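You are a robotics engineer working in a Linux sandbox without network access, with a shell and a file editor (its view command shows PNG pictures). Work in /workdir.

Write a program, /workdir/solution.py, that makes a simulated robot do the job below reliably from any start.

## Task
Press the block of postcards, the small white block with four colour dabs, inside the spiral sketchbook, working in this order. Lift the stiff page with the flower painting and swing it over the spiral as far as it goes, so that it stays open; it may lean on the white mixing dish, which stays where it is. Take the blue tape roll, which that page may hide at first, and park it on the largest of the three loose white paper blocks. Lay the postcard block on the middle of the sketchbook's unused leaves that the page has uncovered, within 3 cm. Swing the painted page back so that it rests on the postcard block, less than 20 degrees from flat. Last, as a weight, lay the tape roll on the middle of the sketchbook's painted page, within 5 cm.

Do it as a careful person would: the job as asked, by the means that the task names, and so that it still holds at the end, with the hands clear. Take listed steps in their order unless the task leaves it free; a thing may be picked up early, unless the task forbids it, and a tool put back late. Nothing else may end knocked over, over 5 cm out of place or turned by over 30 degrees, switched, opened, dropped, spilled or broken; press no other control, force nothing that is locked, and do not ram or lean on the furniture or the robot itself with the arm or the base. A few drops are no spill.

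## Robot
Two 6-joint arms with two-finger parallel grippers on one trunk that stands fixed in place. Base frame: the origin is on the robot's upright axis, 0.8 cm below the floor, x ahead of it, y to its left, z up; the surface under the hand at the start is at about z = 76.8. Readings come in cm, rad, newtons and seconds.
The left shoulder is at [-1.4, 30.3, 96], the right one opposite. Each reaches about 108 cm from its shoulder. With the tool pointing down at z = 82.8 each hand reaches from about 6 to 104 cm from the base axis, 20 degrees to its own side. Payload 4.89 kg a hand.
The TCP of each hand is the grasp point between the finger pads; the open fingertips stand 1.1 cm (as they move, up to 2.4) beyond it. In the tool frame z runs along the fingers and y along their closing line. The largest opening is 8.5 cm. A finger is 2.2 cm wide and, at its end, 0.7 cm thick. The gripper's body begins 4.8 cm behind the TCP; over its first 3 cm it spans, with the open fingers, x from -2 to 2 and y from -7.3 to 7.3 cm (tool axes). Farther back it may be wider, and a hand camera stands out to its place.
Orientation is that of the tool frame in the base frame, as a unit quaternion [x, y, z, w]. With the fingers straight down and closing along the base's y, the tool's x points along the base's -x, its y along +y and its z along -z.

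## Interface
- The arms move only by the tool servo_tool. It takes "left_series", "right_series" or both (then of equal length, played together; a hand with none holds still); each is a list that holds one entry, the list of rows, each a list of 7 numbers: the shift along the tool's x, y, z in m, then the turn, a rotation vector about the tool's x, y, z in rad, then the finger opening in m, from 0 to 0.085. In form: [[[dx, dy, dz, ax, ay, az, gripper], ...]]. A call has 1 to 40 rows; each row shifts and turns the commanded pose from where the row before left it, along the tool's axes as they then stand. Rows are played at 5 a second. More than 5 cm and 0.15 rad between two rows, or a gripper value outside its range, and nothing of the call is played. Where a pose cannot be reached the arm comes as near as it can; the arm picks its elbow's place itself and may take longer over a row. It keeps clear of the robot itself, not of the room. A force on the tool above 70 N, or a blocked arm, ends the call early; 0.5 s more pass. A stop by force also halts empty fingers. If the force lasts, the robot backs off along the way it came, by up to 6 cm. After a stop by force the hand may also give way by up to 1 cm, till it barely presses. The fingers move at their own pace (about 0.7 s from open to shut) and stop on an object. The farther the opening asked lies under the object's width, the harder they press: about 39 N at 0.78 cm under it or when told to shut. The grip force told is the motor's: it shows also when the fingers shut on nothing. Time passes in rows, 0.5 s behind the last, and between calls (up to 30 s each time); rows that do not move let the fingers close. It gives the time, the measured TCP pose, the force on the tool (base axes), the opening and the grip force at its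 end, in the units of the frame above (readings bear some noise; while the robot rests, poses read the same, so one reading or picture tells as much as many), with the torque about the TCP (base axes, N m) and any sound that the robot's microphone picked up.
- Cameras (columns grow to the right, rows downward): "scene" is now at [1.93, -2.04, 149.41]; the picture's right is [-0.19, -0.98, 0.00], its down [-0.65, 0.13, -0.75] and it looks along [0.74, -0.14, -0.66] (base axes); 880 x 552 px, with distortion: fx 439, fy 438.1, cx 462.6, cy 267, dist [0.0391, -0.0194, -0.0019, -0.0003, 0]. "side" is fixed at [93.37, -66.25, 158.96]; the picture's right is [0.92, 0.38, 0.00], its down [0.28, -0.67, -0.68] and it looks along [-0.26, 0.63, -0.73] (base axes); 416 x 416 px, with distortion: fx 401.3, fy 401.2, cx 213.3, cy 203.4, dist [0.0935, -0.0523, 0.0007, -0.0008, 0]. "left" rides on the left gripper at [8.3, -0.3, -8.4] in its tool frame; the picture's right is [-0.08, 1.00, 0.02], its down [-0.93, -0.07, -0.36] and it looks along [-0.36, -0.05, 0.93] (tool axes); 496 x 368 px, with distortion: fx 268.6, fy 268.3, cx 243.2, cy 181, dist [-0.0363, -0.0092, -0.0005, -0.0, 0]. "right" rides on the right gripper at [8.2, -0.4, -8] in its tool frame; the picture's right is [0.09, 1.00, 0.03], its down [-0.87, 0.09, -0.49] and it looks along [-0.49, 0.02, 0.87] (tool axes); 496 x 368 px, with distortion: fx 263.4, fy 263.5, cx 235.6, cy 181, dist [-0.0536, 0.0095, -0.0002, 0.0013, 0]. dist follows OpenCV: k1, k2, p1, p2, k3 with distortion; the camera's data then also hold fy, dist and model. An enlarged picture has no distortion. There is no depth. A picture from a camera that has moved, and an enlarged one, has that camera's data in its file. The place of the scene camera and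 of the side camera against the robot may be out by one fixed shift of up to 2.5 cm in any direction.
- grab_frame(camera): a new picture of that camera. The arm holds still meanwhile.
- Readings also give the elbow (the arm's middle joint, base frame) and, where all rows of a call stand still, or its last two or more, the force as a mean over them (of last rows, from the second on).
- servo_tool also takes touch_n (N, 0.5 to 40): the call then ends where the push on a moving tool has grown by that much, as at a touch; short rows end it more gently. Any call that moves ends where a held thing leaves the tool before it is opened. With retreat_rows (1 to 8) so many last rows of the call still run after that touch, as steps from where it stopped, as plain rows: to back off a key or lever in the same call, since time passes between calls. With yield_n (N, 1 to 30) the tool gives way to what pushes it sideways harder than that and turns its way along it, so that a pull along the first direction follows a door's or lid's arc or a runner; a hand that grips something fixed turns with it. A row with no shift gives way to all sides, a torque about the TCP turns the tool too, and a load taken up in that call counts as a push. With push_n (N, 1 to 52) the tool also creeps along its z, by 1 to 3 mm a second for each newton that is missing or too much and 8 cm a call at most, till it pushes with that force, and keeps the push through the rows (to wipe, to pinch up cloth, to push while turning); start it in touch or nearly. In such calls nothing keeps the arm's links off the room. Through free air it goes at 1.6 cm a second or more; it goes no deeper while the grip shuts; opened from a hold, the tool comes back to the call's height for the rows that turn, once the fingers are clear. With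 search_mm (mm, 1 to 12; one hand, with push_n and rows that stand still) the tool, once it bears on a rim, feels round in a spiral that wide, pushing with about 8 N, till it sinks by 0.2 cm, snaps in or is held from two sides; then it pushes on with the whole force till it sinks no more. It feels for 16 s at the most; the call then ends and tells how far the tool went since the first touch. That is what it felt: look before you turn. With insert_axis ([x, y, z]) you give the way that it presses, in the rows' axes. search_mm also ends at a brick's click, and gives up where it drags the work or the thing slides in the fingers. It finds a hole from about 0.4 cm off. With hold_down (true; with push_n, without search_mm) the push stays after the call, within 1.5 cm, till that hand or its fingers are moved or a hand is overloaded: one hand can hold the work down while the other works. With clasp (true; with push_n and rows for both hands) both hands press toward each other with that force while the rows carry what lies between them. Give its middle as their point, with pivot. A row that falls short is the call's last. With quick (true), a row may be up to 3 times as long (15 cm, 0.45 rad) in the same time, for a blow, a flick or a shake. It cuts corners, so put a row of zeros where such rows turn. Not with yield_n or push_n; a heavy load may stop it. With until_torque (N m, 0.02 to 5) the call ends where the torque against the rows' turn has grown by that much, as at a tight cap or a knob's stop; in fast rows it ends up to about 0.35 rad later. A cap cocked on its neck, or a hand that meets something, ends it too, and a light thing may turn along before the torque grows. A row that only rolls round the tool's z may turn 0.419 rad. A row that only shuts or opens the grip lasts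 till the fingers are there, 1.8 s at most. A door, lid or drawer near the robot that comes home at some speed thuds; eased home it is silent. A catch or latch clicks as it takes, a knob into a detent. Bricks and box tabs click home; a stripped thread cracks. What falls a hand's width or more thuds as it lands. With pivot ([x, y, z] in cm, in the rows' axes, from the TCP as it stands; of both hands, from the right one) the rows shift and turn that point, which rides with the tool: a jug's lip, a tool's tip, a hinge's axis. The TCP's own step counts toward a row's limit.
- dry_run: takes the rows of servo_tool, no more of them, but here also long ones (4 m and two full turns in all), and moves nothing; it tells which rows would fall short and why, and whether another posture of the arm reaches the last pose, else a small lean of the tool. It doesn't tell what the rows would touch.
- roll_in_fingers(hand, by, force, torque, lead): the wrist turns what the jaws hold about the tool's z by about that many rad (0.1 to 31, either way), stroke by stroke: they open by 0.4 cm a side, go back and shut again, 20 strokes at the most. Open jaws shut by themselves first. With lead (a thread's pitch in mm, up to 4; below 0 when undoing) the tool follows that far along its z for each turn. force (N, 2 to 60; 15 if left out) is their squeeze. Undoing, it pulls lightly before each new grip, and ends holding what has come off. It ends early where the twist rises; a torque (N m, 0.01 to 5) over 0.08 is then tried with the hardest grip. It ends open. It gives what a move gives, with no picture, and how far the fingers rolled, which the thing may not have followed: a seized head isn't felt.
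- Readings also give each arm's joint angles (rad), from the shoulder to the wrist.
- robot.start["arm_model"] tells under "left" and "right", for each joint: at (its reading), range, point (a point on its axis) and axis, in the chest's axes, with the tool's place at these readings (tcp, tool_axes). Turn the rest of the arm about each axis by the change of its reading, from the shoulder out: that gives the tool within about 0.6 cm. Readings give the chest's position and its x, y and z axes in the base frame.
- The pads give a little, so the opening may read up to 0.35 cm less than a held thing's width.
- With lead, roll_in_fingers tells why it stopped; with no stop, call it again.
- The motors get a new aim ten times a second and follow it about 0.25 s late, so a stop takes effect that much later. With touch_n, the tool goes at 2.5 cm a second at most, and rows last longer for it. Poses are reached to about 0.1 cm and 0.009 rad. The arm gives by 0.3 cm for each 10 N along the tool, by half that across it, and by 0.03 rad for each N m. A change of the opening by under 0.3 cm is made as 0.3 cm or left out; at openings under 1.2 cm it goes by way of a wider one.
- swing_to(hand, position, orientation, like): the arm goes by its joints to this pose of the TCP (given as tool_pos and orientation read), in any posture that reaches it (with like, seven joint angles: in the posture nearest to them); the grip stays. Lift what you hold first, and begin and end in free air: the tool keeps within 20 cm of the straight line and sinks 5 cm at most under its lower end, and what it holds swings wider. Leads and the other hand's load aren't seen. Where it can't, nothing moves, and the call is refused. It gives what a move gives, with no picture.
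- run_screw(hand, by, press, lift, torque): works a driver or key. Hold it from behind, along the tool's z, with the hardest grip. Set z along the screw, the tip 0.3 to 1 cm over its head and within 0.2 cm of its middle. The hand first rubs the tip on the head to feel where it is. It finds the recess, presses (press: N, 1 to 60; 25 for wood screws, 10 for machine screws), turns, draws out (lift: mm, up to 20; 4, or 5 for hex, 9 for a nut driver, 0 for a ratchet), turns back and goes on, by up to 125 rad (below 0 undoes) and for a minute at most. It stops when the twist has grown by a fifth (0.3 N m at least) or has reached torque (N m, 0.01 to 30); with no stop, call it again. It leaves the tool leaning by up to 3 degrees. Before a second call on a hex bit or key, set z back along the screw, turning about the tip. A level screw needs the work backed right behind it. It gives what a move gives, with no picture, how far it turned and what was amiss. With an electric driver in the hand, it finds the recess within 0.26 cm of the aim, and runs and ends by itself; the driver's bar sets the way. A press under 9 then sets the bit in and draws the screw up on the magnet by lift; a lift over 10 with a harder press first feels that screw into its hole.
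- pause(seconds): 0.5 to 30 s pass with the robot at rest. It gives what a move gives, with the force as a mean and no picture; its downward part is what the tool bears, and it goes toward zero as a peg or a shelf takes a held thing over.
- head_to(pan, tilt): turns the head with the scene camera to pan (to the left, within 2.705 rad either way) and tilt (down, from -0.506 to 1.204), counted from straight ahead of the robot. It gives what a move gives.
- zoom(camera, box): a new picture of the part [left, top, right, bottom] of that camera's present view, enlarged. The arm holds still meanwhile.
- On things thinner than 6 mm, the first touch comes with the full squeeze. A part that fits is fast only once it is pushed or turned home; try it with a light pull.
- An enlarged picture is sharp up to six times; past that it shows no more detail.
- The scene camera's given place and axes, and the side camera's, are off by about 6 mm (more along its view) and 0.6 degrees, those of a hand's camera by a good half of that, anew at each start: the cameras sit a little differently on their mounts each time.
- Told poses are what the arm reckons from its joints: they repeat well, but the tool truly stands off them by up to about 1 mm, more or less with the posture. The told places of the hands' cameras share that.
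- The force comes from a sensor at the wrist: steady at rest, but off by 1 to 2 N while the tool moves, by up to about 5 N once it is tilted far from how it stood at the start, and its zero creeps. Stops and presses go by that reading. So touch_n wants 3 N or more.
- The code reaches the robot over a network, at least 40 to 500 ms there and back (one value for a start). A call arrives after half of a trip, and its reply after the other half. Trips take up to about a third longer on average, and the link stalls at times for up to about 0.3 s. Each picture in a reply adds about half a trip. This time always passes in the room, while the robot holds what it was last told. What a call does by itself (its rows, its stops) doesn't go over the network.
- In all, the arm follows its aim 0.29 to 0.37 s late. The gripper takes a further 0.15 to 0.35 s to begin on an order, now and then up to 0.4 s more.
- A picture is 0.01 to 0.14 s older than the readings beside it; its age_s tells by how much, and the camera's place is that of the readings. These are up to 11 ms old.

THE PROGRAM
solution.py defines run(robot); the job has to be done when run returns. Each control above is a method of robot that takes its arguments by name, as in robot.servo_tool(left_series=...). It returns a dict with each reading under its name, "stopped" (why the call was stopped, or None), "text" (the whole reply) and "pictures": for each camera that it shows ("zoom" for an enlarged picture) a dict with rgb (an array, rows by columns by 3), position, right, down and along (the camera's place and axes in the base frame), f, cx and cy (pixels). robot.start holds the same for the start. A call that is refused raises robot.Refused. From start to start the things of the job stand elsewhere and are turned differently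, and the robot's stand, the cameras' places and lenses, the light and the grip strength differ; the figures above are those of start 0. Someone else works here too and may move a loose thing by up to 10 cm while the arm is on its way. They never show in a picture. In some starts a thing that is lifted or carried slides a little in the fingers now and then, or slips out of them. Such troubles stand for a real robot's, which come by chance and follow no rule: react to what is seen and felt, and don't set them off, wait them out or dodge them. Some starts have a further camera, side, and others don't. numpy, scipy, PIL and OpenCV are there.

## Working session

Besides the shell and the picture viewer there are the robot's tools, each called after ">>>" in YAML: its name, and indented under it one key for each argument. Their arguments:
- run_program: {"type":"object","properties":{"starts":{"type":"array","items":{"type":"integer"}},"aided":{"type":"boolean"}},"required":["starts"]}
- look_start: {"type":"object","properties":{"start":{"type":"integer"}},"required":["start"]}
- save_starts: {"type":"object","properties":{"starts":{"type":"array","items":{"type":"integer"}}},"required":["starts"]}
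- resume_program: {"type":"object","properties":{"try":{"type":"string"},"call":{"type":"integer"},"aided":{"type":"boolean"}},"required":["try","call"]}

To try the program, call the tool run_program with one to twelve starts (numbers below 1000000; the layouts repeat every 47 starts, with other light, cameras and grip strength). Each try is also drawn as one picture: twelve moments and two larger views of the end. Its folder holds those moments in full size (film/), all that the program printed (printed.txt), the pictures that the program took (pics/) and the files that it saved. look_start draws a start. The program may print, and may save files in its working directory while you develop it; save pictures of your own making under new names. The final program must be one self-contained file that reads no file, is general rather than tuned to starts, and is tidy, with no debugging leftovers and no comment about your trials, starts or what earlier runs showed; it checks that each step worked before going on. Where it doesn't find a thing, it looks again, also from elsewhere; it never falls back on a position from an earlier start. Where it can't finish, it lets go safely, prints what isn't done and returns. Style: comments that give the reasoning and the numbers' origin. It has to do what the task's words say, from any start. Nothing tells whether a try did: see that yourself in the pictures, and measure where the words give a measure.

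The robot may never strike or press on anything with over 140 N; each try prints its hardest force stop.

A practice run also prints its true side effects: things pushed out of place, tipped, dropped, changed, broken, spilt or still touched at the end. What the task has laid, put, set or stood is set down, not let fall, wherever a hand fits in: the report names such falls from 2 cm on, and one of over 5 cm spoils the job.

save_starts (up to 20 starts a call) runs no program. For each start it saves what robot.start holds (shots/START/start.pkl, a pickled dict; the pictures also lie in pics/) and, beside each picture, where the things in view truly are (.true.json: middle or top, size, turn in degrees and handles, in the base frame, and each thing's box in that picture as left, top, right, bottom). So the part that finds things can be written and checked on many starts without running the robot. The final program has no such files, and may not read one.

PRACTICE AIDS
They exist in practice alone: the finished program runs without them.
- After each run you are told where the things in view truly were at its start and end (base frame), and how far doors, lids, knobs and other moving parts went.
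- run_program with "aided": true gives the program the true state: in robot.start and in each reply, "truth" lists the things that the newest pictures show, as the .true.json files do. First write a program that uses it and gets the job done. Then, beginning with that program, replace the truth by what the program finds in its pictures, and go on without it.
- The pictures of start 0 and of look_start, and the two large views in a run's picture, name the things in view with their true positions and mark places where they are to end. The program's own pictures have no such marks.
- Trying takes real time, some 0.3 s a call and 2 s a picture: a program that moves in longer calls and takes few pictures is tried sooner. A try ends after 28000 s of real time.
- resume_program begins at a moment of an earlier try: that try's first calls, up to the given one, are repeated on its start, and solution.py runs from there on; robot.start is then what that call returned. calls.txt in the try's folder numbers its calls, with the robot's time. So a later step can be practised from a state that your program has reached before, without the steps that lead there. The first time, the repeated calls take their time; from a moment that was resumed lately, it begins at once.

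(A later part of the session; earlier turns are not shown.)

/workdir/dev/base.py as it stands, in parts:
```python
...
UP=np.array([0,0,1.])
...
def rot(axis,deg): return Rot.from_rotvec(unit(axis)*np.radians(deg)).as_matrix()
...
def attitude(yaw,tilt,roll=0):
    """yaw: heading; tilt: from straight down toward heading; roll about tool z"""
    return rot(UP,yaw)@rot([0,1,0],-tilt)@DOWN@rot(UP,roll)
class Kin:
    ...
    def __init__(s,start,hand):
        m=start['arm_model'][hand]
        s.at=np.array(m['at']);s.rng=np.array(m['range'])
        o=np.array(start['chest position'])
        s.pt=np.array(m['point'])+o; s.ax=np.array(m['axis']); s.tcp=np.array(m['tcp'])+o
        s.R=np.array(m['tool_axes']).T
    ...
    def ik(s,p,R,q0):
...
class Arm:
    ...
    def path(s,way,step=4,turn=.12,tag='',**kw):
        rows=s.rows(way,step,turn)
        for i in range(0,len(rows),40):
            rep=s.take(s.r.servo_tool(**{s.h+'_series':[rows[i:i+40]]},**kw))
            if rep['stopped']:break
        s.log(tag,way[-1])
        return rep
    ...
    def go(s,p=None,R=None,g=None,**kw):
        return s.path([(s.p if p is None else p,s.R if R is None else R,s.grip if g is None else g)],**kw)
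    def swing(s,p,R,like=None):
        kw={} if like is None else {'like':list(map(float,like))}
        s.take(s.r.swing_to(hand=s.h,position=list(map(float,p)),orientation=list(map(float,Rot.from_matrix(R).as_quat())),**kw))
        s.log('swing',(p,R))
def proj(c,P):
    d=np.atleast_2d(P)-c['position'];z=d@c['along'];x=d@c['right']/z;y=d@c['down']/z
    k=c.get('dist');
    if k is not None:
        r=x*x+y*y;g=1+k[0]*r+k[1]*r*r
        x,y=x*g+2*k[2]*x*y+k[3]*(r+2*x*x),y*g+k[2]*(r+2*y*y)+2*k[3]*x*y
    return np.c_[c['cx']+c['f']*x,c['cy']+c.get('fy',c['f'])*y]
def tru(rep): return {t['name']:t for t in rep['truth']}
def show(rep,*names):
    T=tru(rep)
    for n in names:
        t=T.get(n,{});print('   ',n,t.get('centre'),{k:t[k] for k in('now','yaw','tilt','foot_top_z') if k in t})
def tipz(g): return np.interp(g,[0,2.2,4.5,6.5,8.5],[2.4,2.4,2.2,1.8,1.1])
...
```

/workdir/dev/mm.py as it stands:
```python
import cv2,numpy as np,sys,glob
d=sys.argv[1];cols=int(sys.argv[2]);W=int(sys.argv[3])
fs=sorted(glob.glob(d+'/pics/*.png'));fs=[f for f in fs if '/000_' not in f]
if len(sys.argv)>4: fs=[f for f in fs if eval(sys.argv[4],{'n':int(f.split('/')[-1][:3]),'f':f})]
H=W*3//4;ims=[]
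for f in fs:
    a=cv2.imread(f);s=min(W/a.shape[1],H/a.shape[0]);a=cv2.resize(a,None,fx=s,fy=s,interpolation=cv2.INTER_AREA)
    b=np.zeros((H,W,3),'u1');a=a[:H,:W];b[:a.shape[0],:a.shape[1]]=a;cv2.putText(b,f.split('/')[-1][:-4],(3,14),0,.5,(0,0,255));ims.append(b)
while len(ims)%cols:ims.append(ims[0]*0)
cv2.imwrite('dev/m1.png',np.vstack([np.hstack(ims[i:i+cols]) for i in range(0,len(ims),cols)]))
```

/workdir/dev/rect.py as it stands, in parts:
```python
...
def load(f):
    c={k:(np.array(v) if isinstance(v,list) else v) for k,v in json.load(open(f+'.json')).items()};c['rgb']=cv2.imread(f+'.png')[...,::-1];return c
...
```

View /workdir/dev/m1.png

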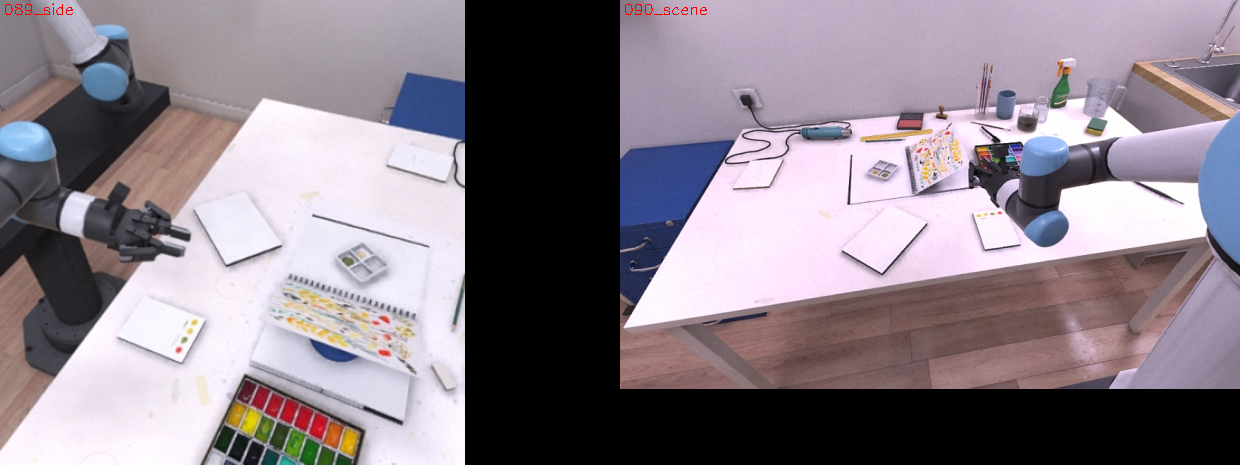

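```bash
cd /workdir; cat > dev/e6.py <<'E'
def run(robot):
    T=tru(robot.grab_frame(camera='side'))
    L=Arm(robot,'left');R=Arm(robot,'right')
    zt=76.8
    c=np.array(T['postcard block']['centre'])
    R.go(c+[2,0,4],attitude(0,0),5)
    R.go(c+[2,0,1.5],step=.25,touch_n=4,tag='touch')
    p=R.p.copy()
    R.path([(p-[0,0,.15],R.R)]*2+[(p+[-3.9,7,-.15],R.R)],step=.8,tag='drag');show(R.rep,'postcard block')
    R.go(R.p+[0,0,12]);show(R.rep,'postcard block')
    c=np.array(tru(R.rep)['postcard block']['centre'])
    robot.grab_frame(camera='right')
    k=Kin(ST,'right')
    s=np.array([0.08,0.5,0,1.8,0.7,-1.57,1.6])
    p=np.array([58,-22,110.]);A=attitude(0,70,-90)
    q=k.ik(p,A,s);print(q)
    R.go([58,-22,110]);
    R.swing(p,A,q)
    def lip(P,pitch,g):
        A=attitude(0,90-pitch,-90)
        return (np.array(P)-A@[0,g/2,tipz(g)],A,g)
    e=np.array([c[0]-7.4,c[1],zt])
    R.path([lip(e+[-1,0,10],30,3.5),lip(e+[-2.8,0,-1.5],30,3.5)],tag='pre')
    robot.grab_frame(camera='right')
    R.path([lip(e+[2.8,0,-1.5],22,3.5)],step=1,tag='in');show(R.rep,'postcard block')
    robot.grab_frame(camera='right');robot.zoom(camera='side',box=[30,180,190,320])
    R.path([lip(e+[3.2,0,2.0],22,3.5)],step=.7,tag='raise');show(R.rep,'postcard block')
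    R.go(g=0,tag='close');show(R.rep,'postcard block')
    robot.grab_frame(camera='right');robot.zoom(camera='side',box=[30,180,190,320])
    w=lip(e+[8,0,6.5],20,.8);R.path([(w[0],w[1],0)],step=1,tag='lift');show(R.rep,'postcard block')
    robot.grab_frame(camera='right');robot.zoom(camera='side',box=[30,180,190,320])
    b=np.array(T['sketchbook']['centre']);e=np.array([b[0]-7.4,b[1],zt+.8])
    w=lip(e+[3.2,0,6.5],20,.8);R.path([(w[0],w[1],0)],step=2,tag='carry');show(R.rep,'postcard block')
    w=lip(e+[3.2,0,3.6],20,.8);R.path([(w[0],w[1],0)],step=.5,tag='lower',touch_n=5);show(R.rep,'postcard block')
    robot.grab_frame(camera='right')
    R.path([lip(e+[3.2,0,2.4],21,3.0)],step=.5,tag='open');show(R.rep,'postcard block')
    R.path([lip(e+[2.8,0,1.1],28,3.0)],step=.4,tag='down');show(R.rep,'postcard block')
    robot.grab_frame(camera='right')
    for i in range(4):
        R.go(R.p-[1.5,0,0],step=.5,tag='back');show(R.rep,'postcard block')
    robot.grab_frame(camera='right')
E
python3 - <<'E'
import pickle
st=pickle.load(open('/workdir/shots/0/start.pkl','rb'))
open('/workdir/dev/base.py','a').write('ST='+repr({k:st[k] for k in('arm_model','chest position')})+'\n')
E
cat dev/base.py dev/e6.py > solution.py
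```

```text
(no output)
```

>>> resume_program:
  try: "005_start0"
  call: 33
  aided: true

```text
start 0: the program ran to its end; ended at 94 s after 31 calls; force stops 0; side effects: none; picture: runs/009_start0/film.png
truly, at the start (base frame, cm): painted page middle [93.2, -14.8, 82.9], turned to 28.2 degrees (shut 0.0, open 180.0); masking tape middle [93.0, -15.4, 78.9], turned -91.0 degrees; large paper block middle [62.2, 5.3, 77.4], turned -132.0 degrees; postcard block middle [59.3, -27.2, 77.2], turned -91.0 degrees; sketchbook middle [93.2, -15.9, 77.8], turned -90.0 degrees
truly, at the end (base frame, cm): painted page middle [93.2, 5.1, 81.4], turned to 158.1 degrees (shut 0.0, open 180.0); masking tape middle [62.9, 5.2, 79.2], turned -96.0 degrees; large paper block middle [62.2, 5.3, 77.4], turned -132.0 degrees; postcard block middle [93.7, -15.8, 78.0], turned -89.0 degrees; sketchbook middle [93.3, -15.8, 77.8], turned -90.0 degrees; crimson paint pan middle [80.5, -33.2, 77.7], turned -93.0 degrees; rose madder paint pan middle [83.2, -33.2, 77.7], turned -93.0 degrees; carmine paint pan middle [86.0, -33.6, 77.7], turned -93.0 degrees; vermilion paint pan middle [88.7, -33.5, 77.7], turned -93.0 degrees; red paint pan middle [91.4, -33.7, 77.7], turned -93.0 degrees; ochre yellow paint pan middle [80.3, -37.6, 77.7], turned -93.0 degrees; lemon yellow paint pan middle [83.0, -37.7, 77.7], turned -93.0 degrees; scarlet paint pan middle [94.2, -33.9, 77.7], turned -93.0 degrees; olive green paint pan middle [85.7, -38.1, 77.7], turned -93.0 degrees; moss green paint pan middle [88.5, -38.1, 77.7], turned -93.0 degrees; orange paint pan middle [96.9, -34.3, 77.7], turned -93.0 degrees
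truly, parts that move: painted page turns from 0 (shut) to 180 (open) degrees: 28.2 at the start, 28.2 to 158.1 on the way, 158.1 at the end; sketchbook cover turns from 0 (shut) to 180 (open) degrees: 180 at the start, 180 to 180 on the way, 180 at the end
[76.8, 80.6]}
close right t 75.5 p [ 44.1  -23.31  81.23] err [0. 0. 0.] 0.0 F [ 0.1  0.3 -4.1] op 0.8 38.9 q [ 0.29  0.29  0.    2.54  0.85 -1.84  1.69] None {}
    postcard block [50.7, -23.3, 79.3] {'yaw': -89.0, 'tilt': 16, 'foot_top_z': [76.8, 81.9]}
lift right t 77.8 p [ 48.34 -23.29  84.53] err [0.06 0.01 0.03] 0.2 F [ 0.   0.4 -4.7] op 0.8 38.5 q [ 0.25  0.23  0.    2.45  0.75 -1.8   1.66] None {}
    postcard block [54.6, -23.3, 81.8] {'yaw': -89.0, 'tilt': 25, 'foot_top_z': [78.5, 85.1]}
carry right t 82.8 p [ 86.87 -15.78  85.38] err [-0.11  0.02  0.08] 0.4 F [-0.2  0.5 -4.4] op 0.8 38.8 q [ 0.21  0.87  0.    1.26  0.2  -1.77  1.65] None {}
    postcard block [93.2, -15.8, 82.7] {'yaw': -89.0, 'tilt': 25, 'foot_top_z': [79.3, 86.0]}
lower right t 84.8 p [ 86.98 -15.7   82.44] err [-0.    0.1   0.04] 0.3 F [ 0.   0.1 -3.2] op 0.8 38.6 q [ 0.21  0.91  0.    1.25  0.23 -1.77  1.64] None {}
    postcard block [93.5, -15.8, 80.3] {'yaw': -89.0, 'tilt': 18, 'foot_top_z': [77.6, 83.1]}
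open right t 86.8 p [ 87.56 -15.84  82.21] err [ 0.1  -0.04 -0.03] 0.4 F [-0.2  0.5 -4. ] op 3.04 0.1 q [ 0.21  0.92  0.    1.23  0.21 -1.76  1.65] None {}
    postcard block [93.8, -15.9, 79.7] {'yaw': -88.0, 'tilt': 13, 'foot_top_z': [77.6, 81.8]}
down right t 88.2 p [ 87.31 -15.77  81.21] err [-0.04  0.03  0.09] 0.3 F [-0.1  0.6 -3.3] op 3.04 0.0 q [ 0.21  0.95  0.    1.13  0.02 -1.75  1.66] None {}
    postcard block [93.7, -15.9, 79.2] {'yaw': -89.0, 'tilt': 9, 'foot_top_z': [77.6, 80.8]}
back right t 89.7 p [ 85.8  -15.81  81.16] err [-0.01 -0.04 -0.05] 0.1 F [-0.1  0.5 -3.9] op 3.04 0.2 q [ 0.21  0.92  0.    1.2   0.05 -1.75  1.67] None {}
    postcard block [93.6, -15.9, 78.8] {'yaw': -89.0, 'tilt': 6, 'foot_top_z': [77.6, 80.1]}
back right t 91.1 p [ 84.33 -15.83  81.19] err [ 0.03 -0.02  0.03] 0.0 F [ 0.2  0.8 -3.1] op 3.04 0.0 q [ 0.21  0.89  0.    1.25  0.08 -1.76  1.67] None {}
    postcard block [93.7, -15.8, 78.0] {'yaw': -89.0, 'tilt': 0, 'foot_top_z': [77.6, 78.4]}
back right t 92.4 p [ 82.81 -15.81  81.22] err [-0.02  0.02  0.03] 0.1 F [ 0.5  0.9 -3.4] op 3.04 0.1 q [ 0.22  0.86  0.    1.31  0.11 -1.76  1.67] None {}
    postcard block [93.7, -15.8, 78.0] {'yaw': -89.0, 'tilt': 0, 'foot_top_z': [77.6, 78.4]}
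back right t 93.8 p [ 81.34 -15.85  81.15] err [ 0.03 -0.04 -0.07] 0.0 F [ 0.3  0.9 -3. ] op 3.04 0.1 q [ 0.23  0.84  0.    1.37  0.14 -1.77  1.67] None {}
    postcard block [93.7, -15.8, 78.0] {'yaw': -89.0, 'tilt': 0, 'foot_top_z': [77.6, 78.4]}
```

```bash
cd /workdir; head -18 runs/009_start0/printed.txt | cut -c1-160; python3 dev/mm.py runs/009_start0 4 400 'n>43'
```

```text
 right t 53.1 p [ 54.3  -27.22  81.14] err [ 0.   -0.02 -0.06] 0.1 F [0.2 0.  0.3] op 5.0 0.1 q [0.03 0.34 0.   2.13 2.47 1.57 0.03] None {}
touch right t 55.4 p [ 54.29 -27.23  79.69] err [-0.01 -0.03  0.99] 0.0 F [ 0.4 -0.1  1.1] op 5.0 0.1 q [0.03 0.38 0.   2.14 2.51 1.57 0.03] stopped in row 8 (r
drag right t 58.7 p [ 50.56 -20.26  79.67] err [ 0.17 -0.03  0.13] 0.4 F [ 1.3 -1.6  4.9] op 5.04 1.7 q [0.18 0.36 0.   2.16 2.52 1.58 0.18] None {}
    postcard block [49.8, -23.3, 77.2] {'yaw': -88.0, 'tilt': 0, 'foot_top_z': [76.8, 77.6]}
 right t 60.1 p [ 50.55 -20.16  91.54] err [-0.01  0.1  -0.13] 0.5 F [ 0.3  0.3 -0.1] op 5.0 0.0 q [0.18 0.13 0.   2.05 2.18 1.57 0.18] None {}
    postcard block [49.8, -23.3, 77.2] {'yaw': -88.0, 'tilt': 0, 'foot_top_z': [76.8, 77.6]}
[ 0.21 -0.03  0.    1.88 -0.08 -1.77  1.64]
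 right t 62.0 p [ 57.97 -21.96 109.98] err [-0.03  0.04 -0.02] 0.2 F [ 0.1 -0.1 -0.4] op 5.0 0.1 q [0.12 0.12 0.   1.55 1.67 1.57 0.12] None {}
swing right t 66.7 p [ 57.98 -21.98 109.96] err [-0.02  0.02 -0.04] 0.1 F [ 0.3  0.5 -4. ] op 5.0 0.0 q [ 0.21 -0.03  0.    1.88 -0.08 -1.77  1.64] None {}
pre right t 69.5 p [ 38.61 -23.38  77.99] err [ 0.12 -0.08  0.03] 0.4 F [-0.1  1.  -2.3] op 3.52 0.1 q [ 0.36  0.31  0.    2.58  0.78 -1.88  1.75] None {}
in right t 71.6 p [ 43.76 -23.28  77.76] err [ 0.02  0.02 -0.02] 0.3 F [-0.7  0.5 -3.7] op 3.52 0.0 q [ 0.3   0.42  0.    2.55  1.   -1.85  1.68] None {}
    postcard block [49.8, -23.3, 77.2] {'yaw': -88.0, 'tilt': 0, 'foot_top_z': [76.8, 77.6]}
raise right t 73.9 p [ 44.1  -23.31  81.23] err [-0.04 -0.01 -0.05] 0.3 F [-0.1  0.5 -4.5] op 3.52 0.0 q [ 0.29  0.29  0.    2.54  0.85 -1.84  1.69] None {}
    postcard block [50.2, -23.3, 78.7] {'yaw': -88.0, 'tilt': 12, 'foot_top_z': [76.8, 80.6]}
close right t 75.5 p [ 44.1  -23.31  81.23] err [0. 0. 0.] 0.0 F [ 0.1  0.3 -4.1] op 0.8 38.9 q [ 0.29  0.29  0.    2.54  0.85 -1.84  1.69] None {}
    postcard block [50.7, -23.3, 79.3] {'yaw': -89.0, 'tilt': 16, 'foot_top_z': [76.8, 81.9]}
lift right t 77.8 p [ 48.34 -23.29  84.53] err [0.06 0.01 0.03] 0.2 F [ 0.   0.4 -4.7] op 0.8 38.5 q [ 0.25  0.23  0.    2.45  0.75 -1.8   1.66] None {}
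    postcard block [54.6, -23.3, 81.8] {'yaw': -89.0, 'tilt': 25, 'foot_top_z': [78.5, 85.1]}
```

View /workdir/dev/m1.png

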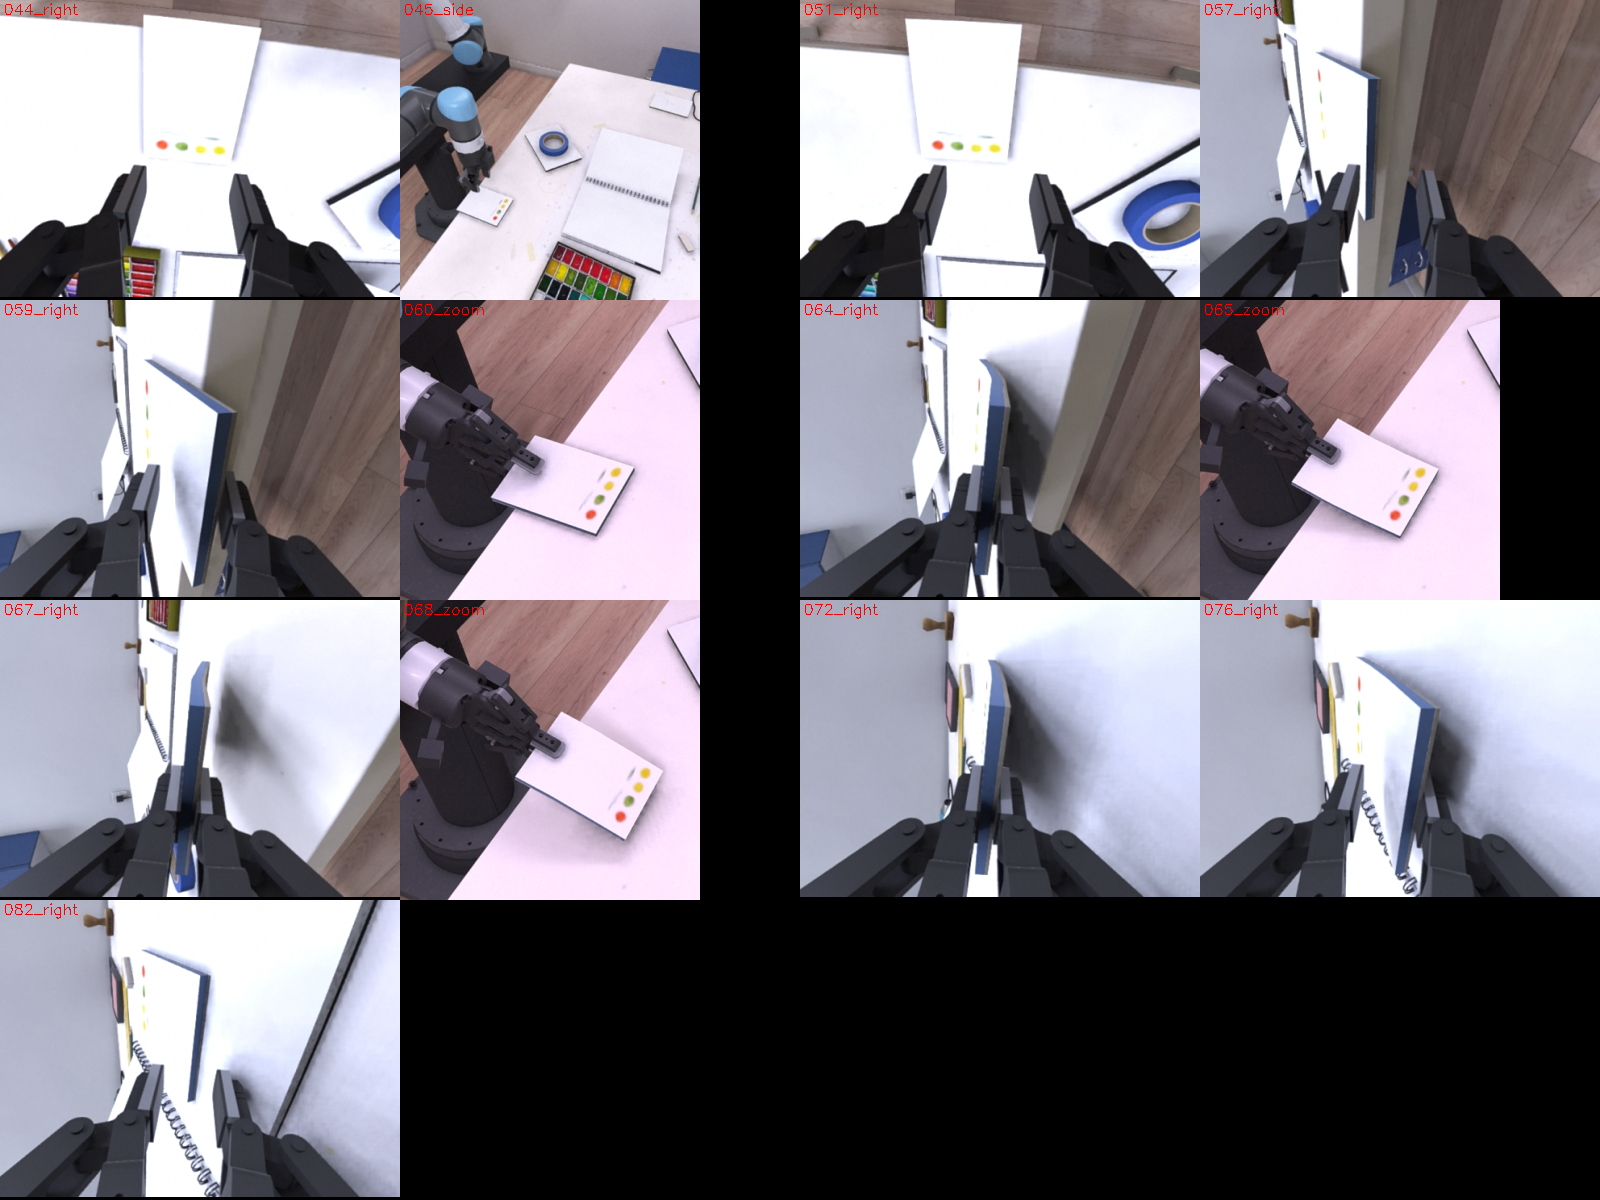

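```bash
cd /workdir; cat > dev/e7.py <<'E'
def run(robot):
    T=tru(robot.start)
    L=Arm(robot,'left');R=Arm(robot,'right')
    L.log=R.log=lambda *a:None
    L.go([40,45,120])
    c=np.array(T['postcard block']['centre']);c0=c
    R.go(c+[0,0,14],attitude(0,0),5)
    for f,d in ((6,(0,-5)),(12,(0,5)),(20,(0,-5)),(12,(-3,0))):
        c=np.array(tru(R.rep)['postcard block']['centre'])
        R.go(c+[0,0,4])
        c=np.array(tru(R.rep)['postcard block']['centre'])
        R.go(c+[0,0,3.3])
        R.go(c+[0,0,1.5],step=.25,touch_n=4,tag='touch')
        p=R.p.copy()
        R.path([(p,R.R)]*6+[(p+[*d,0],R.R)],step=.6,push_n=f)
        t=tru(R.rep)['postcard block']
        print(f,'moved',c-c0,'hand',R.p-p,'block',t['centre']-c,t['yaw'],R.F,'z',round(p[2]-t['foot_top_z'][1],2))
        c0=np.array(t['centre'])
        R.go(R.p+[0,0,3])
    R.go(R.p+[0,0,10])
E
cat dev/base.py dev/e7.py > solution.py
```

```text
(no output)
```

>>> run_program:
  starts: [1,3,5,8,9]
  aided: true

```text
start 1: the program ran to its end; ended at 38 s after 23 calls; force stops 0; side effects: none; picture: runs/010_start1/film.png
truly, at the start (base frame, cm): painted page middle [96.5, -2.9, 82.0], turned to 28.2 degrees (shut 0.0, open 180.0); masking tape middle [96.3, -3.5, 78.0], turned -83.0 degrees; large paper block middle [57.9, 12.3, 76.5], turned -126.0 degrees; postcard block middle [72.3, -17.1, 76.4], turned -83.0 degrees; sketchbook middle [96.6, -3.9, 76.9], turned -82.0 degrees
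truly, at the end (base frame, cm): painted page middle [96.5, -2.9, 82.0], turned to 28.2 degrees (shut 0.0, open 180.0); masking tape middle [96.3, -3.5, 78.0], turned -83.0 degrees; large paper block middle [57.9, 12.3, 76.5], turned -126.0 degrees; postcard block middle [70.1, -21.2, 76.4], turned -82.0 degrees; sketchbook middle [96.6, -3.9, 76.9], turned -82.0 degrees; crimson paint pan middle [86.3, -26.0, 76.8], turned -85.0 degrees; ochre yellow paint pan middle [86.7, -30.4, 76.8], turned -84.0 degrees; rose madder paint pan middle [89.0, -25.6, 76.8], turned -85.0 degrees; lemon yellow paint pan middle [89.4, -30.1, 76.8], turned -84.0 degrees; forest green paint pan middle [87.1, -34.9, 76.8], turned -85.0 degrees; carmine paint pan middle [91.7, -25.6, 76.8], turned -85.0 degrees; olive green paint pan middle [92.1, -30.0, 76.8], turned -84.0 degrees; pine green paint pan middle [89.8, -34.7, 76.8], turned -84.0 degrees; vermilion paint pan middle [94.4, -25.1, 76.8], turned -85.0 degrees; white paint pan middle [87.5, -39.3, 76.8], turned -84.0 degrees; black paint pan middle [92.5, -34.5, 76.8], turned -85.0 degrees
truly, parts that move: painted page turns from 0 (shut) to 180 (open) degrees: 28.2 at the start, 28.2 to 28.2 on the way, 28.2 at the end
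6 moved [0. 0. 0.] hand [-0.02 -4.97 -0.04] block [ 0.  -3.7  0. ] -82.0 [-0.8  2.7  6.5] z 2.05
12 moved [ 0.  -0.1  0. ] hand [0.08 5.12 0.  ] block [0.1 3.8 0. ] -83.0 [ 0.7  3.5 12.7] z 2.02
20 moved [0. 0. 0.] hand [ 0.17 -4.68 -0.04] block [ 0.2 -4.   0. ] -82.0 [-0.4  7.1 20. ] z 2.05
12 moved [ 0.  -0.1  0. ] hand [-2.85 -0.01 -0.15] block [-2.5  0.   0. ] -82.0 [1.  0.3 7.1] z 2.02

start 3: the program ran to its end; ended at 45 s after 23 calls; force stops 0; side effects: none; picture: runs/010_start3/film.png
truly, at the start (base frame, cm): painted page middle [92.4, -17.5, 83.0], turned to 28.2 degrees (shut 0.0, open 180.0); masking tape middle [92.1, -18.0, 79.0], turned -96.0 degrees; large paper block middle [56.6, 4.0, 77.5], turned 44.0 degrees; postcard block middle [65.9, -24.3, 77.3], turned -96.0 degrees; sketchbook middle [92.3, -18.5, 77.8], turned -96.0 degrees; forest green paint pan middle [75.3, -44.2, 77.7], turned -96.0 degrees; ochre yellow paint pan middle [75.7, -39.8, 77.7], turned -95.0 degrees; white paint pan middle [74.9, -48.7, 77.7], turned -95.0 degrees; pine green paint pan middle [78.0, -44.6, 77.7], turned -95.0 degrees; crimson paint pan middle [76.2, -35.3, 77.7], turned -96.0 degrees; lemon yellow paint pan middle [78.5, -40.0, 77.7], turned -95.0 degrees; blue grey paint pan middle [77.6, -49.1, 77.7], turned -96.0 degrees; rose madder paint pan middle [78.9, -35.5, 77.7], turned -95.0 degrees; black paint pan middle [80.7, -44.9, 77.7], turned -96.0 degrees; olive green paint pan middle [81.2, -40.4, 77.7], turned -95.0 degrees; raw umber paint pan middle [80.3, -49.3, 77.7], turned -96.0 degrees
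truly, at the end (base frame, cm): painted page middle [92.4, -17.5, 83.0], turned to 28.2 degrees (shut 0.0, open 180.0); masking tape middle [92.1, -18.0, 79.0], turned -96.0 degrees; large paper block middle [56.6, 4.0, 77.5], turned 44.0 degrees; postcard block middle [63.6, -27.2, 77.3], turned -96.0 degrees; sketchbook middle [92.3, -18.5, 77.8], turned -96.0 degrees; crimson paint pan middle [76.2, -35.3, 77.7], turned -96.0 degrees; ochre yellow paint pan middle [75.7, -39.8, 77.7], turned -95.0 degrees; rose madder paint pan middle [78.9, -35.5, 77.7], turned -95.0 degrees; lemon yellow paint pan middle [78.5, -40.0, 77.7], turned -95.0 degrees; carmine paint pan middle [81.6, -36.0, 77.7], turned -95.0 degrees; forest green paint pan middle [75.3, -44.2, 77.7], turned -96.0 degrees; olive green paint pan middle [81.2, -40.4, 77.7], turned -95.0 degrees; pine green paint pan middle [78.0, -44.6, 77.7], turned -95.0 degrees; vermilion paint pan middle [84.3, -36.0, 77.7], turned -96.0 degrees; white paint pan middle [74.9, -48.7, 77.7], turned -95.0 degrees; moss green paint pan middle [83.9, -40.5, 77.7], turned -95.0 degrees
truly, parts that move: painted page turns from 0 (shut) to 180 (open) degrees: 28.2 at the start, 28.2 to 28.2 on the way, 28.2 at the end
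6 moved [0. 0. 0.] hand [ 0.04 -5.04 -0.02] block [ 0.1 -3.   0. ] -96.0 [-0.4  2.6  4.9] z 2.11
12 moved [0. 0. 0.] hand [-0.02  5.1   0.06] block [0.  2.9 0. ] -96.0 [ 1.2 -0.4 13.5] z 2.07
20 moved [0. 0. 0.] hand [ 0.14 -4.94  0.03] block [ 0.1 -2.8  0. ] -96.0 [-1.7  4.9 19.9] z 2.09
12 moved [0. 0. 0.] hand [-2.88 -0.01 -0.04] block [-2.5  0.   0. ] -96.0 [ 0.2  0.2 10.4] z 2.08

start 5: the program ran to its end; ended at 44 s after 23 calls; force stops 0; side effects: none; picture: runs/010_start5/film.png
truly, at the start (base frame, cm): painted page middle [96.8, -14.3, 82.3], turned to 28.2 degrees (shut 0.0, open 180.0); masking tape middle [96.6, -14.8, 78.3], turned -95.0 degrees; large paper block middle [69.8, 16.9, 76.7], turned -143.0 degrees; postcard block middle [63.3, -16.8, 76.6], turned -95.0 degrees; sketchbook middle [96.7, -15.3, 77.1], turned -94.0 degrees
truly, at the end (base frame, cm): painted page middle [96.8, -14.3, 82.3], turned to 28.2 degrees (shut 0.0, open 180.0); masking tape middle [96.6, -14.8, 78.3], turned -95.0 degrees; large paper block middle [69.8, 16.9, 76.7], turned -143.0 degrees; postcard block middle [61.2, -20.3, 76.6], turned -94.0 degrees; sketchbook middle [96.7, -15.3, 77.1], turned -94.0 degrees; crimson paint pan middle [85.2, -32.4, 77.0], turned -100.0 degrees; ochre yellow paint pan middle [84.5, -36.8, 77.0], turned -100.0 degrees; rose madder paint pan middle [88.0, -32.8, 77.0], turned -100.0 degrees; forest green paint pan middle [83.7, -41.2, 77.0], turned -100.0 degrees; lemon yellow paint pan middle [87.2, -37.2, 77.0], turned -100.0 degrees; carmine paint pan middle [90.6, -33.5, 77.0], turned -100.0 degrees; pine green paint pan middle [86.3, -41.8, 77.0], turned -100.0 degrees; white paint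 pan middle [82.9, -45.6, 77.0], turned -100.0 degrees; olive green paint pan middle [89.8, -37.9, 77.0], turned -100.0 degrees; vermilion paint pan middle [93.3, -33.7, 77.0], turned -100.0 degrees; black paint pan middle [89.0, -42.3, 77.0], turned -100.0 degrees
truly, parts that move: painted page turns from 0 (shut) to 180 (open) degrees: 28.2 at the start, 28.2 to 28.2 on the way, 28.2 at the end
6 moved [0. 0. 0.] hand [ 0.03 -4.94 -0.01] block [ 0.1 -3.5  0. ] -94.0 [0.  1.8 5.9] z 2.09
12 moved [0. 0. 0.] hand [0.13 5.01 0.04] block [0.1 3.3 0. ] -95.0 [-0.1 -2.3 12.9] z 2.09
20 moved [0. 0. 0.] hand [ 0.15 -4.81 -0.02] block [ 0.2 -3.3  0. ] -94.0 [-2.3  5.4 22.6] z 2.11
12 moved [0. 0. 0.] hand [-2.7  -0.01 -0.04] block [-2.5  0.   0. ] -94.0 [ 3.2 -0.1 11.6] z 2.11

start 8: the program ran to its end; ended at 39 s after 23 calls; force stops 0; side effects: none; picture: runs/010_start8/film.png
truly, at the start (base frame, cm): painted page middle [96.9, -4.6, 82.0], turned to 28.2 degrees (shut 0.0, open 180.0); masking tape middle [96.8, -5.1, 78.0], turned -86.0 degrees; large paper block middle [60.0, 19.4, 76.5], turned -159.0 degrees; postcard block middle [67.4, -13.0, 76.4], turned -86.0 degrees; sketchbook middle [97.0, -5.6, 76.9], turned -86.0 degrees
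truly, at the end (base frame, cm): painted page middle [96.9, -4.6, 82.0], turned to 28.2 degrees (shut 0.0, open 180.0); masking tape middle [96.8, -5.1, 78.0], turned -86.0 degrees; large paper block middle [60.0, 19.4, 76.5], turned -159.0 degrees; postcard block middle [65.3, -16.4, 76.4], turned -86.0 degrees; sketchbook middle [97.0, -5.6, 76.9], turned -86.0 degrees; crimson paint pan middle [84.2, -26.4, 76.8], turned -87.0 degrees; rose madder paint pan middle [87.0, -26.1, 76.8], turned -87.0 degrees; ochre yellow paint pan middle [84.5, -30.8, 76.8], turned -87.0 degrees; lemon yellow paint pan middle [87.2, -30.6, 76.8], turned -87.0 degrees; carmine paint pan middle [89.7, -26.2, 76.8], turned -87.0 degrees; forest green paint pan middle [84.8, -35.3, 76.8], turned -87.0 degrees; olive green paint pan middle [90.0, -30.7, 76.8], turned -87.0 degrees; vermilion paint pan middle [92.4, -25.8, 76.8], turned -87.0 degrees; pine green paint pan middle [87.5, -35.3, 76.8], turned -87.0 degrees; white paint pan middle [85.0, -39.8, 76.8], turned -87.0 degrees; moss green paint pan middle [92.7, -30.4, 76.8], turned -87.0 degrees
truly, parts that move: painted page turns from 0 (shut) to 180 (open) degrees: 28.2 at the start, 28.2 to 28.2 on the way, 28.2 at the end
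6 moved [0. 0. 0.] hand [ 0.07 -4.89 -0.01] block [ 0.1 -3.7  0. ] -85.0 [-0.7  1.9  5. ] z 2.02
12 moved [0. 0. 0.] hand [0.15 4.9  0.06] block [0.2 3.9 0. ] -86.0 [-1.1 -4.7 10.5] z 2.03
20 moved [0. 0. 0.] hand [ 0.19 -4.68 -0.05] block [ 0.2 -3.6  0. ] -85.0 [-0.1  7.2 20.4] z 2.02
12 moved [-0.1 -0.1  0. ] hand [-2.84  0.05 -0.03] block [-2.4  0.1  0. ] -86.0 [ 0.  -0.3 14.8] z 2.01

start 9: the program ran to its end; ended at 43 s after 23 calls; force stops 0; side effects: none; picture: runs/010_start9/film.png
truly, at the start (base frame, cm): painted page middle [98.5, -7.8, 82.6], turned to 28.2 degrees (shut 0.0, open 180.0); masking tape middle [98.3, -8.4, 78.6], turned -91.0 degrees; large paper block middle [65.6, 10.2, 77.1], turned 36.0 degrees; postcard block middle [65.3, -14.3, 76.9], turned -91.0 degrees; sketchbook middle [98.5, -8.9, 77.4], turned -90.0 degrees
truly, at the end (base frame, cm): painted page middle [98.5, -7.8, 82.6], turned to 28.2 degrees (shut 0.0, open 180.0); masking tape middle [98.3, -8.4, 78.6], turned -91.0 degrees; large paper block middle [65.6, 10.2, 77.1], turned 36.0 degrees; postcard block middle [63.0, -18.5, 76.9], turned -91.0 degrees; sketchbook middle [98.5, -8.9, 77.4], turned -90.0 degrees; crimson paint pan middle [88.2, -26.7, 77.3], turned -97.0 degrees; ochre yellow paint pan middle [87.6, -31.1, 77.3], turned -96.0 degrees; rose madder paint pan middle [90.9, -26.9, 77.3], turned -97.0 degrees; forest green paint pan middle [87.1, -35.5, 77.3], turned -97.0 degrees; lemon yellow paint pan middle [90.4, -31.3, 77.3], turned -96.0 degrees; white paint pan middle [86.6, -40.0, 77.3], turned -96.0 degrees; carmine paint pan middle [93.6, -27.4, 77.3], turned -97.0 degrees; pine green paint pan middle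 [89.8, -36.0, 77.3], turned -96.0 degrees; olive green paint pan middle [93.1, -31.8, 77.3], turned -96.0 degrees; blue grey paint pan middle [89.3, -40.5, 77.3], turned -97.0 degrees; black paint pan middle [92.6, -36.3, 77.3], turned -97.0 degrees
truly, parts that move: painted page turns from 0 (shut) to 180 (open) degrees: 28.2 at the start, 28.2 to 28.2 on the way, 28.2 at the end
6 moved [0. 0. 0.] hand [ 0.04 -4.99 -0.02] block [ 0.1 -3.2  0. ] -90.0 [0.7 2.9 7. ] z 2.09
12 moved [0. 0. 0.] hand [0.11 5.03 0.01] block [0.1 3.1 0. ] -91.0 [-0.9 -2.7 13.4] z 2.09
20 moved [0. 0. 0.] hand [ 0.12 -4.8  -0.03] block [ 0.1 -4.   0. ] -91.0 [-1.4  6.2 21.5] z 2.0
12 moved [ 0.  -0.1  0. ] hand [-2.79 -0.04  0.04] block [-2.5  0.   0. ] -91.0 [ 3.3 -0.6 15.2] z 2.09
```

```bash
cd /workdir; cat > dev/v1.py <<'E'
from base import *
import json,glob
def truth(s):
    T={}
    for f in glob.glob(f'../shots/{s}/pics/*.true.json'):
        for t in json.load(open(f))['things']: T[t['name']]=t
    return T
def ortho(c,o,yaw,w,h,s):
    V,U=np.meshgrid(-np.arange(-w*s,w*s)/s,-np.arange(-h*s,h*s)/s)
    P=o+np.c_[U.ravel(),V.ravel(),U.ravel()*0]@rot(UP,yaw).T
    uv=proj(c,P).reshape(*U.shape,2).astype('f4')
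    return cv2.remap(c['rgb'][...,::-1].copy(),uv[...,0],uv[...,1],cv2.INTER_LINEAR)
if __name__=='__main__':
  A=[];B=[]
  for s in range(12,52):
    T=truth(s);st=pickle.load(open(f'../shots/{s}/start.pkl','rb'))
    t=T['large paper block'];A.append(ortho(st['pictures']['left'],np.r_[t['centre'][:2],t['foot_top_z'][1]],t['yaw']+90,10,13,8))
    t=T['postcard block'];B.append(ortho(st['pictures']['right'],np.r_[t['centre'][:2],t['foot_top_z'][1]],t['yaw']+90,8,10,10))
  cv2.imwrite('m1.png',np.vstack([np.hstack(A[i:i+10]) for i in range(0,30,10)]+[np.hstack(B[i:i+10]) for i in range(0,30,10)]))
E
cd dev; python3 v1.py
```

```text
(no output)
```

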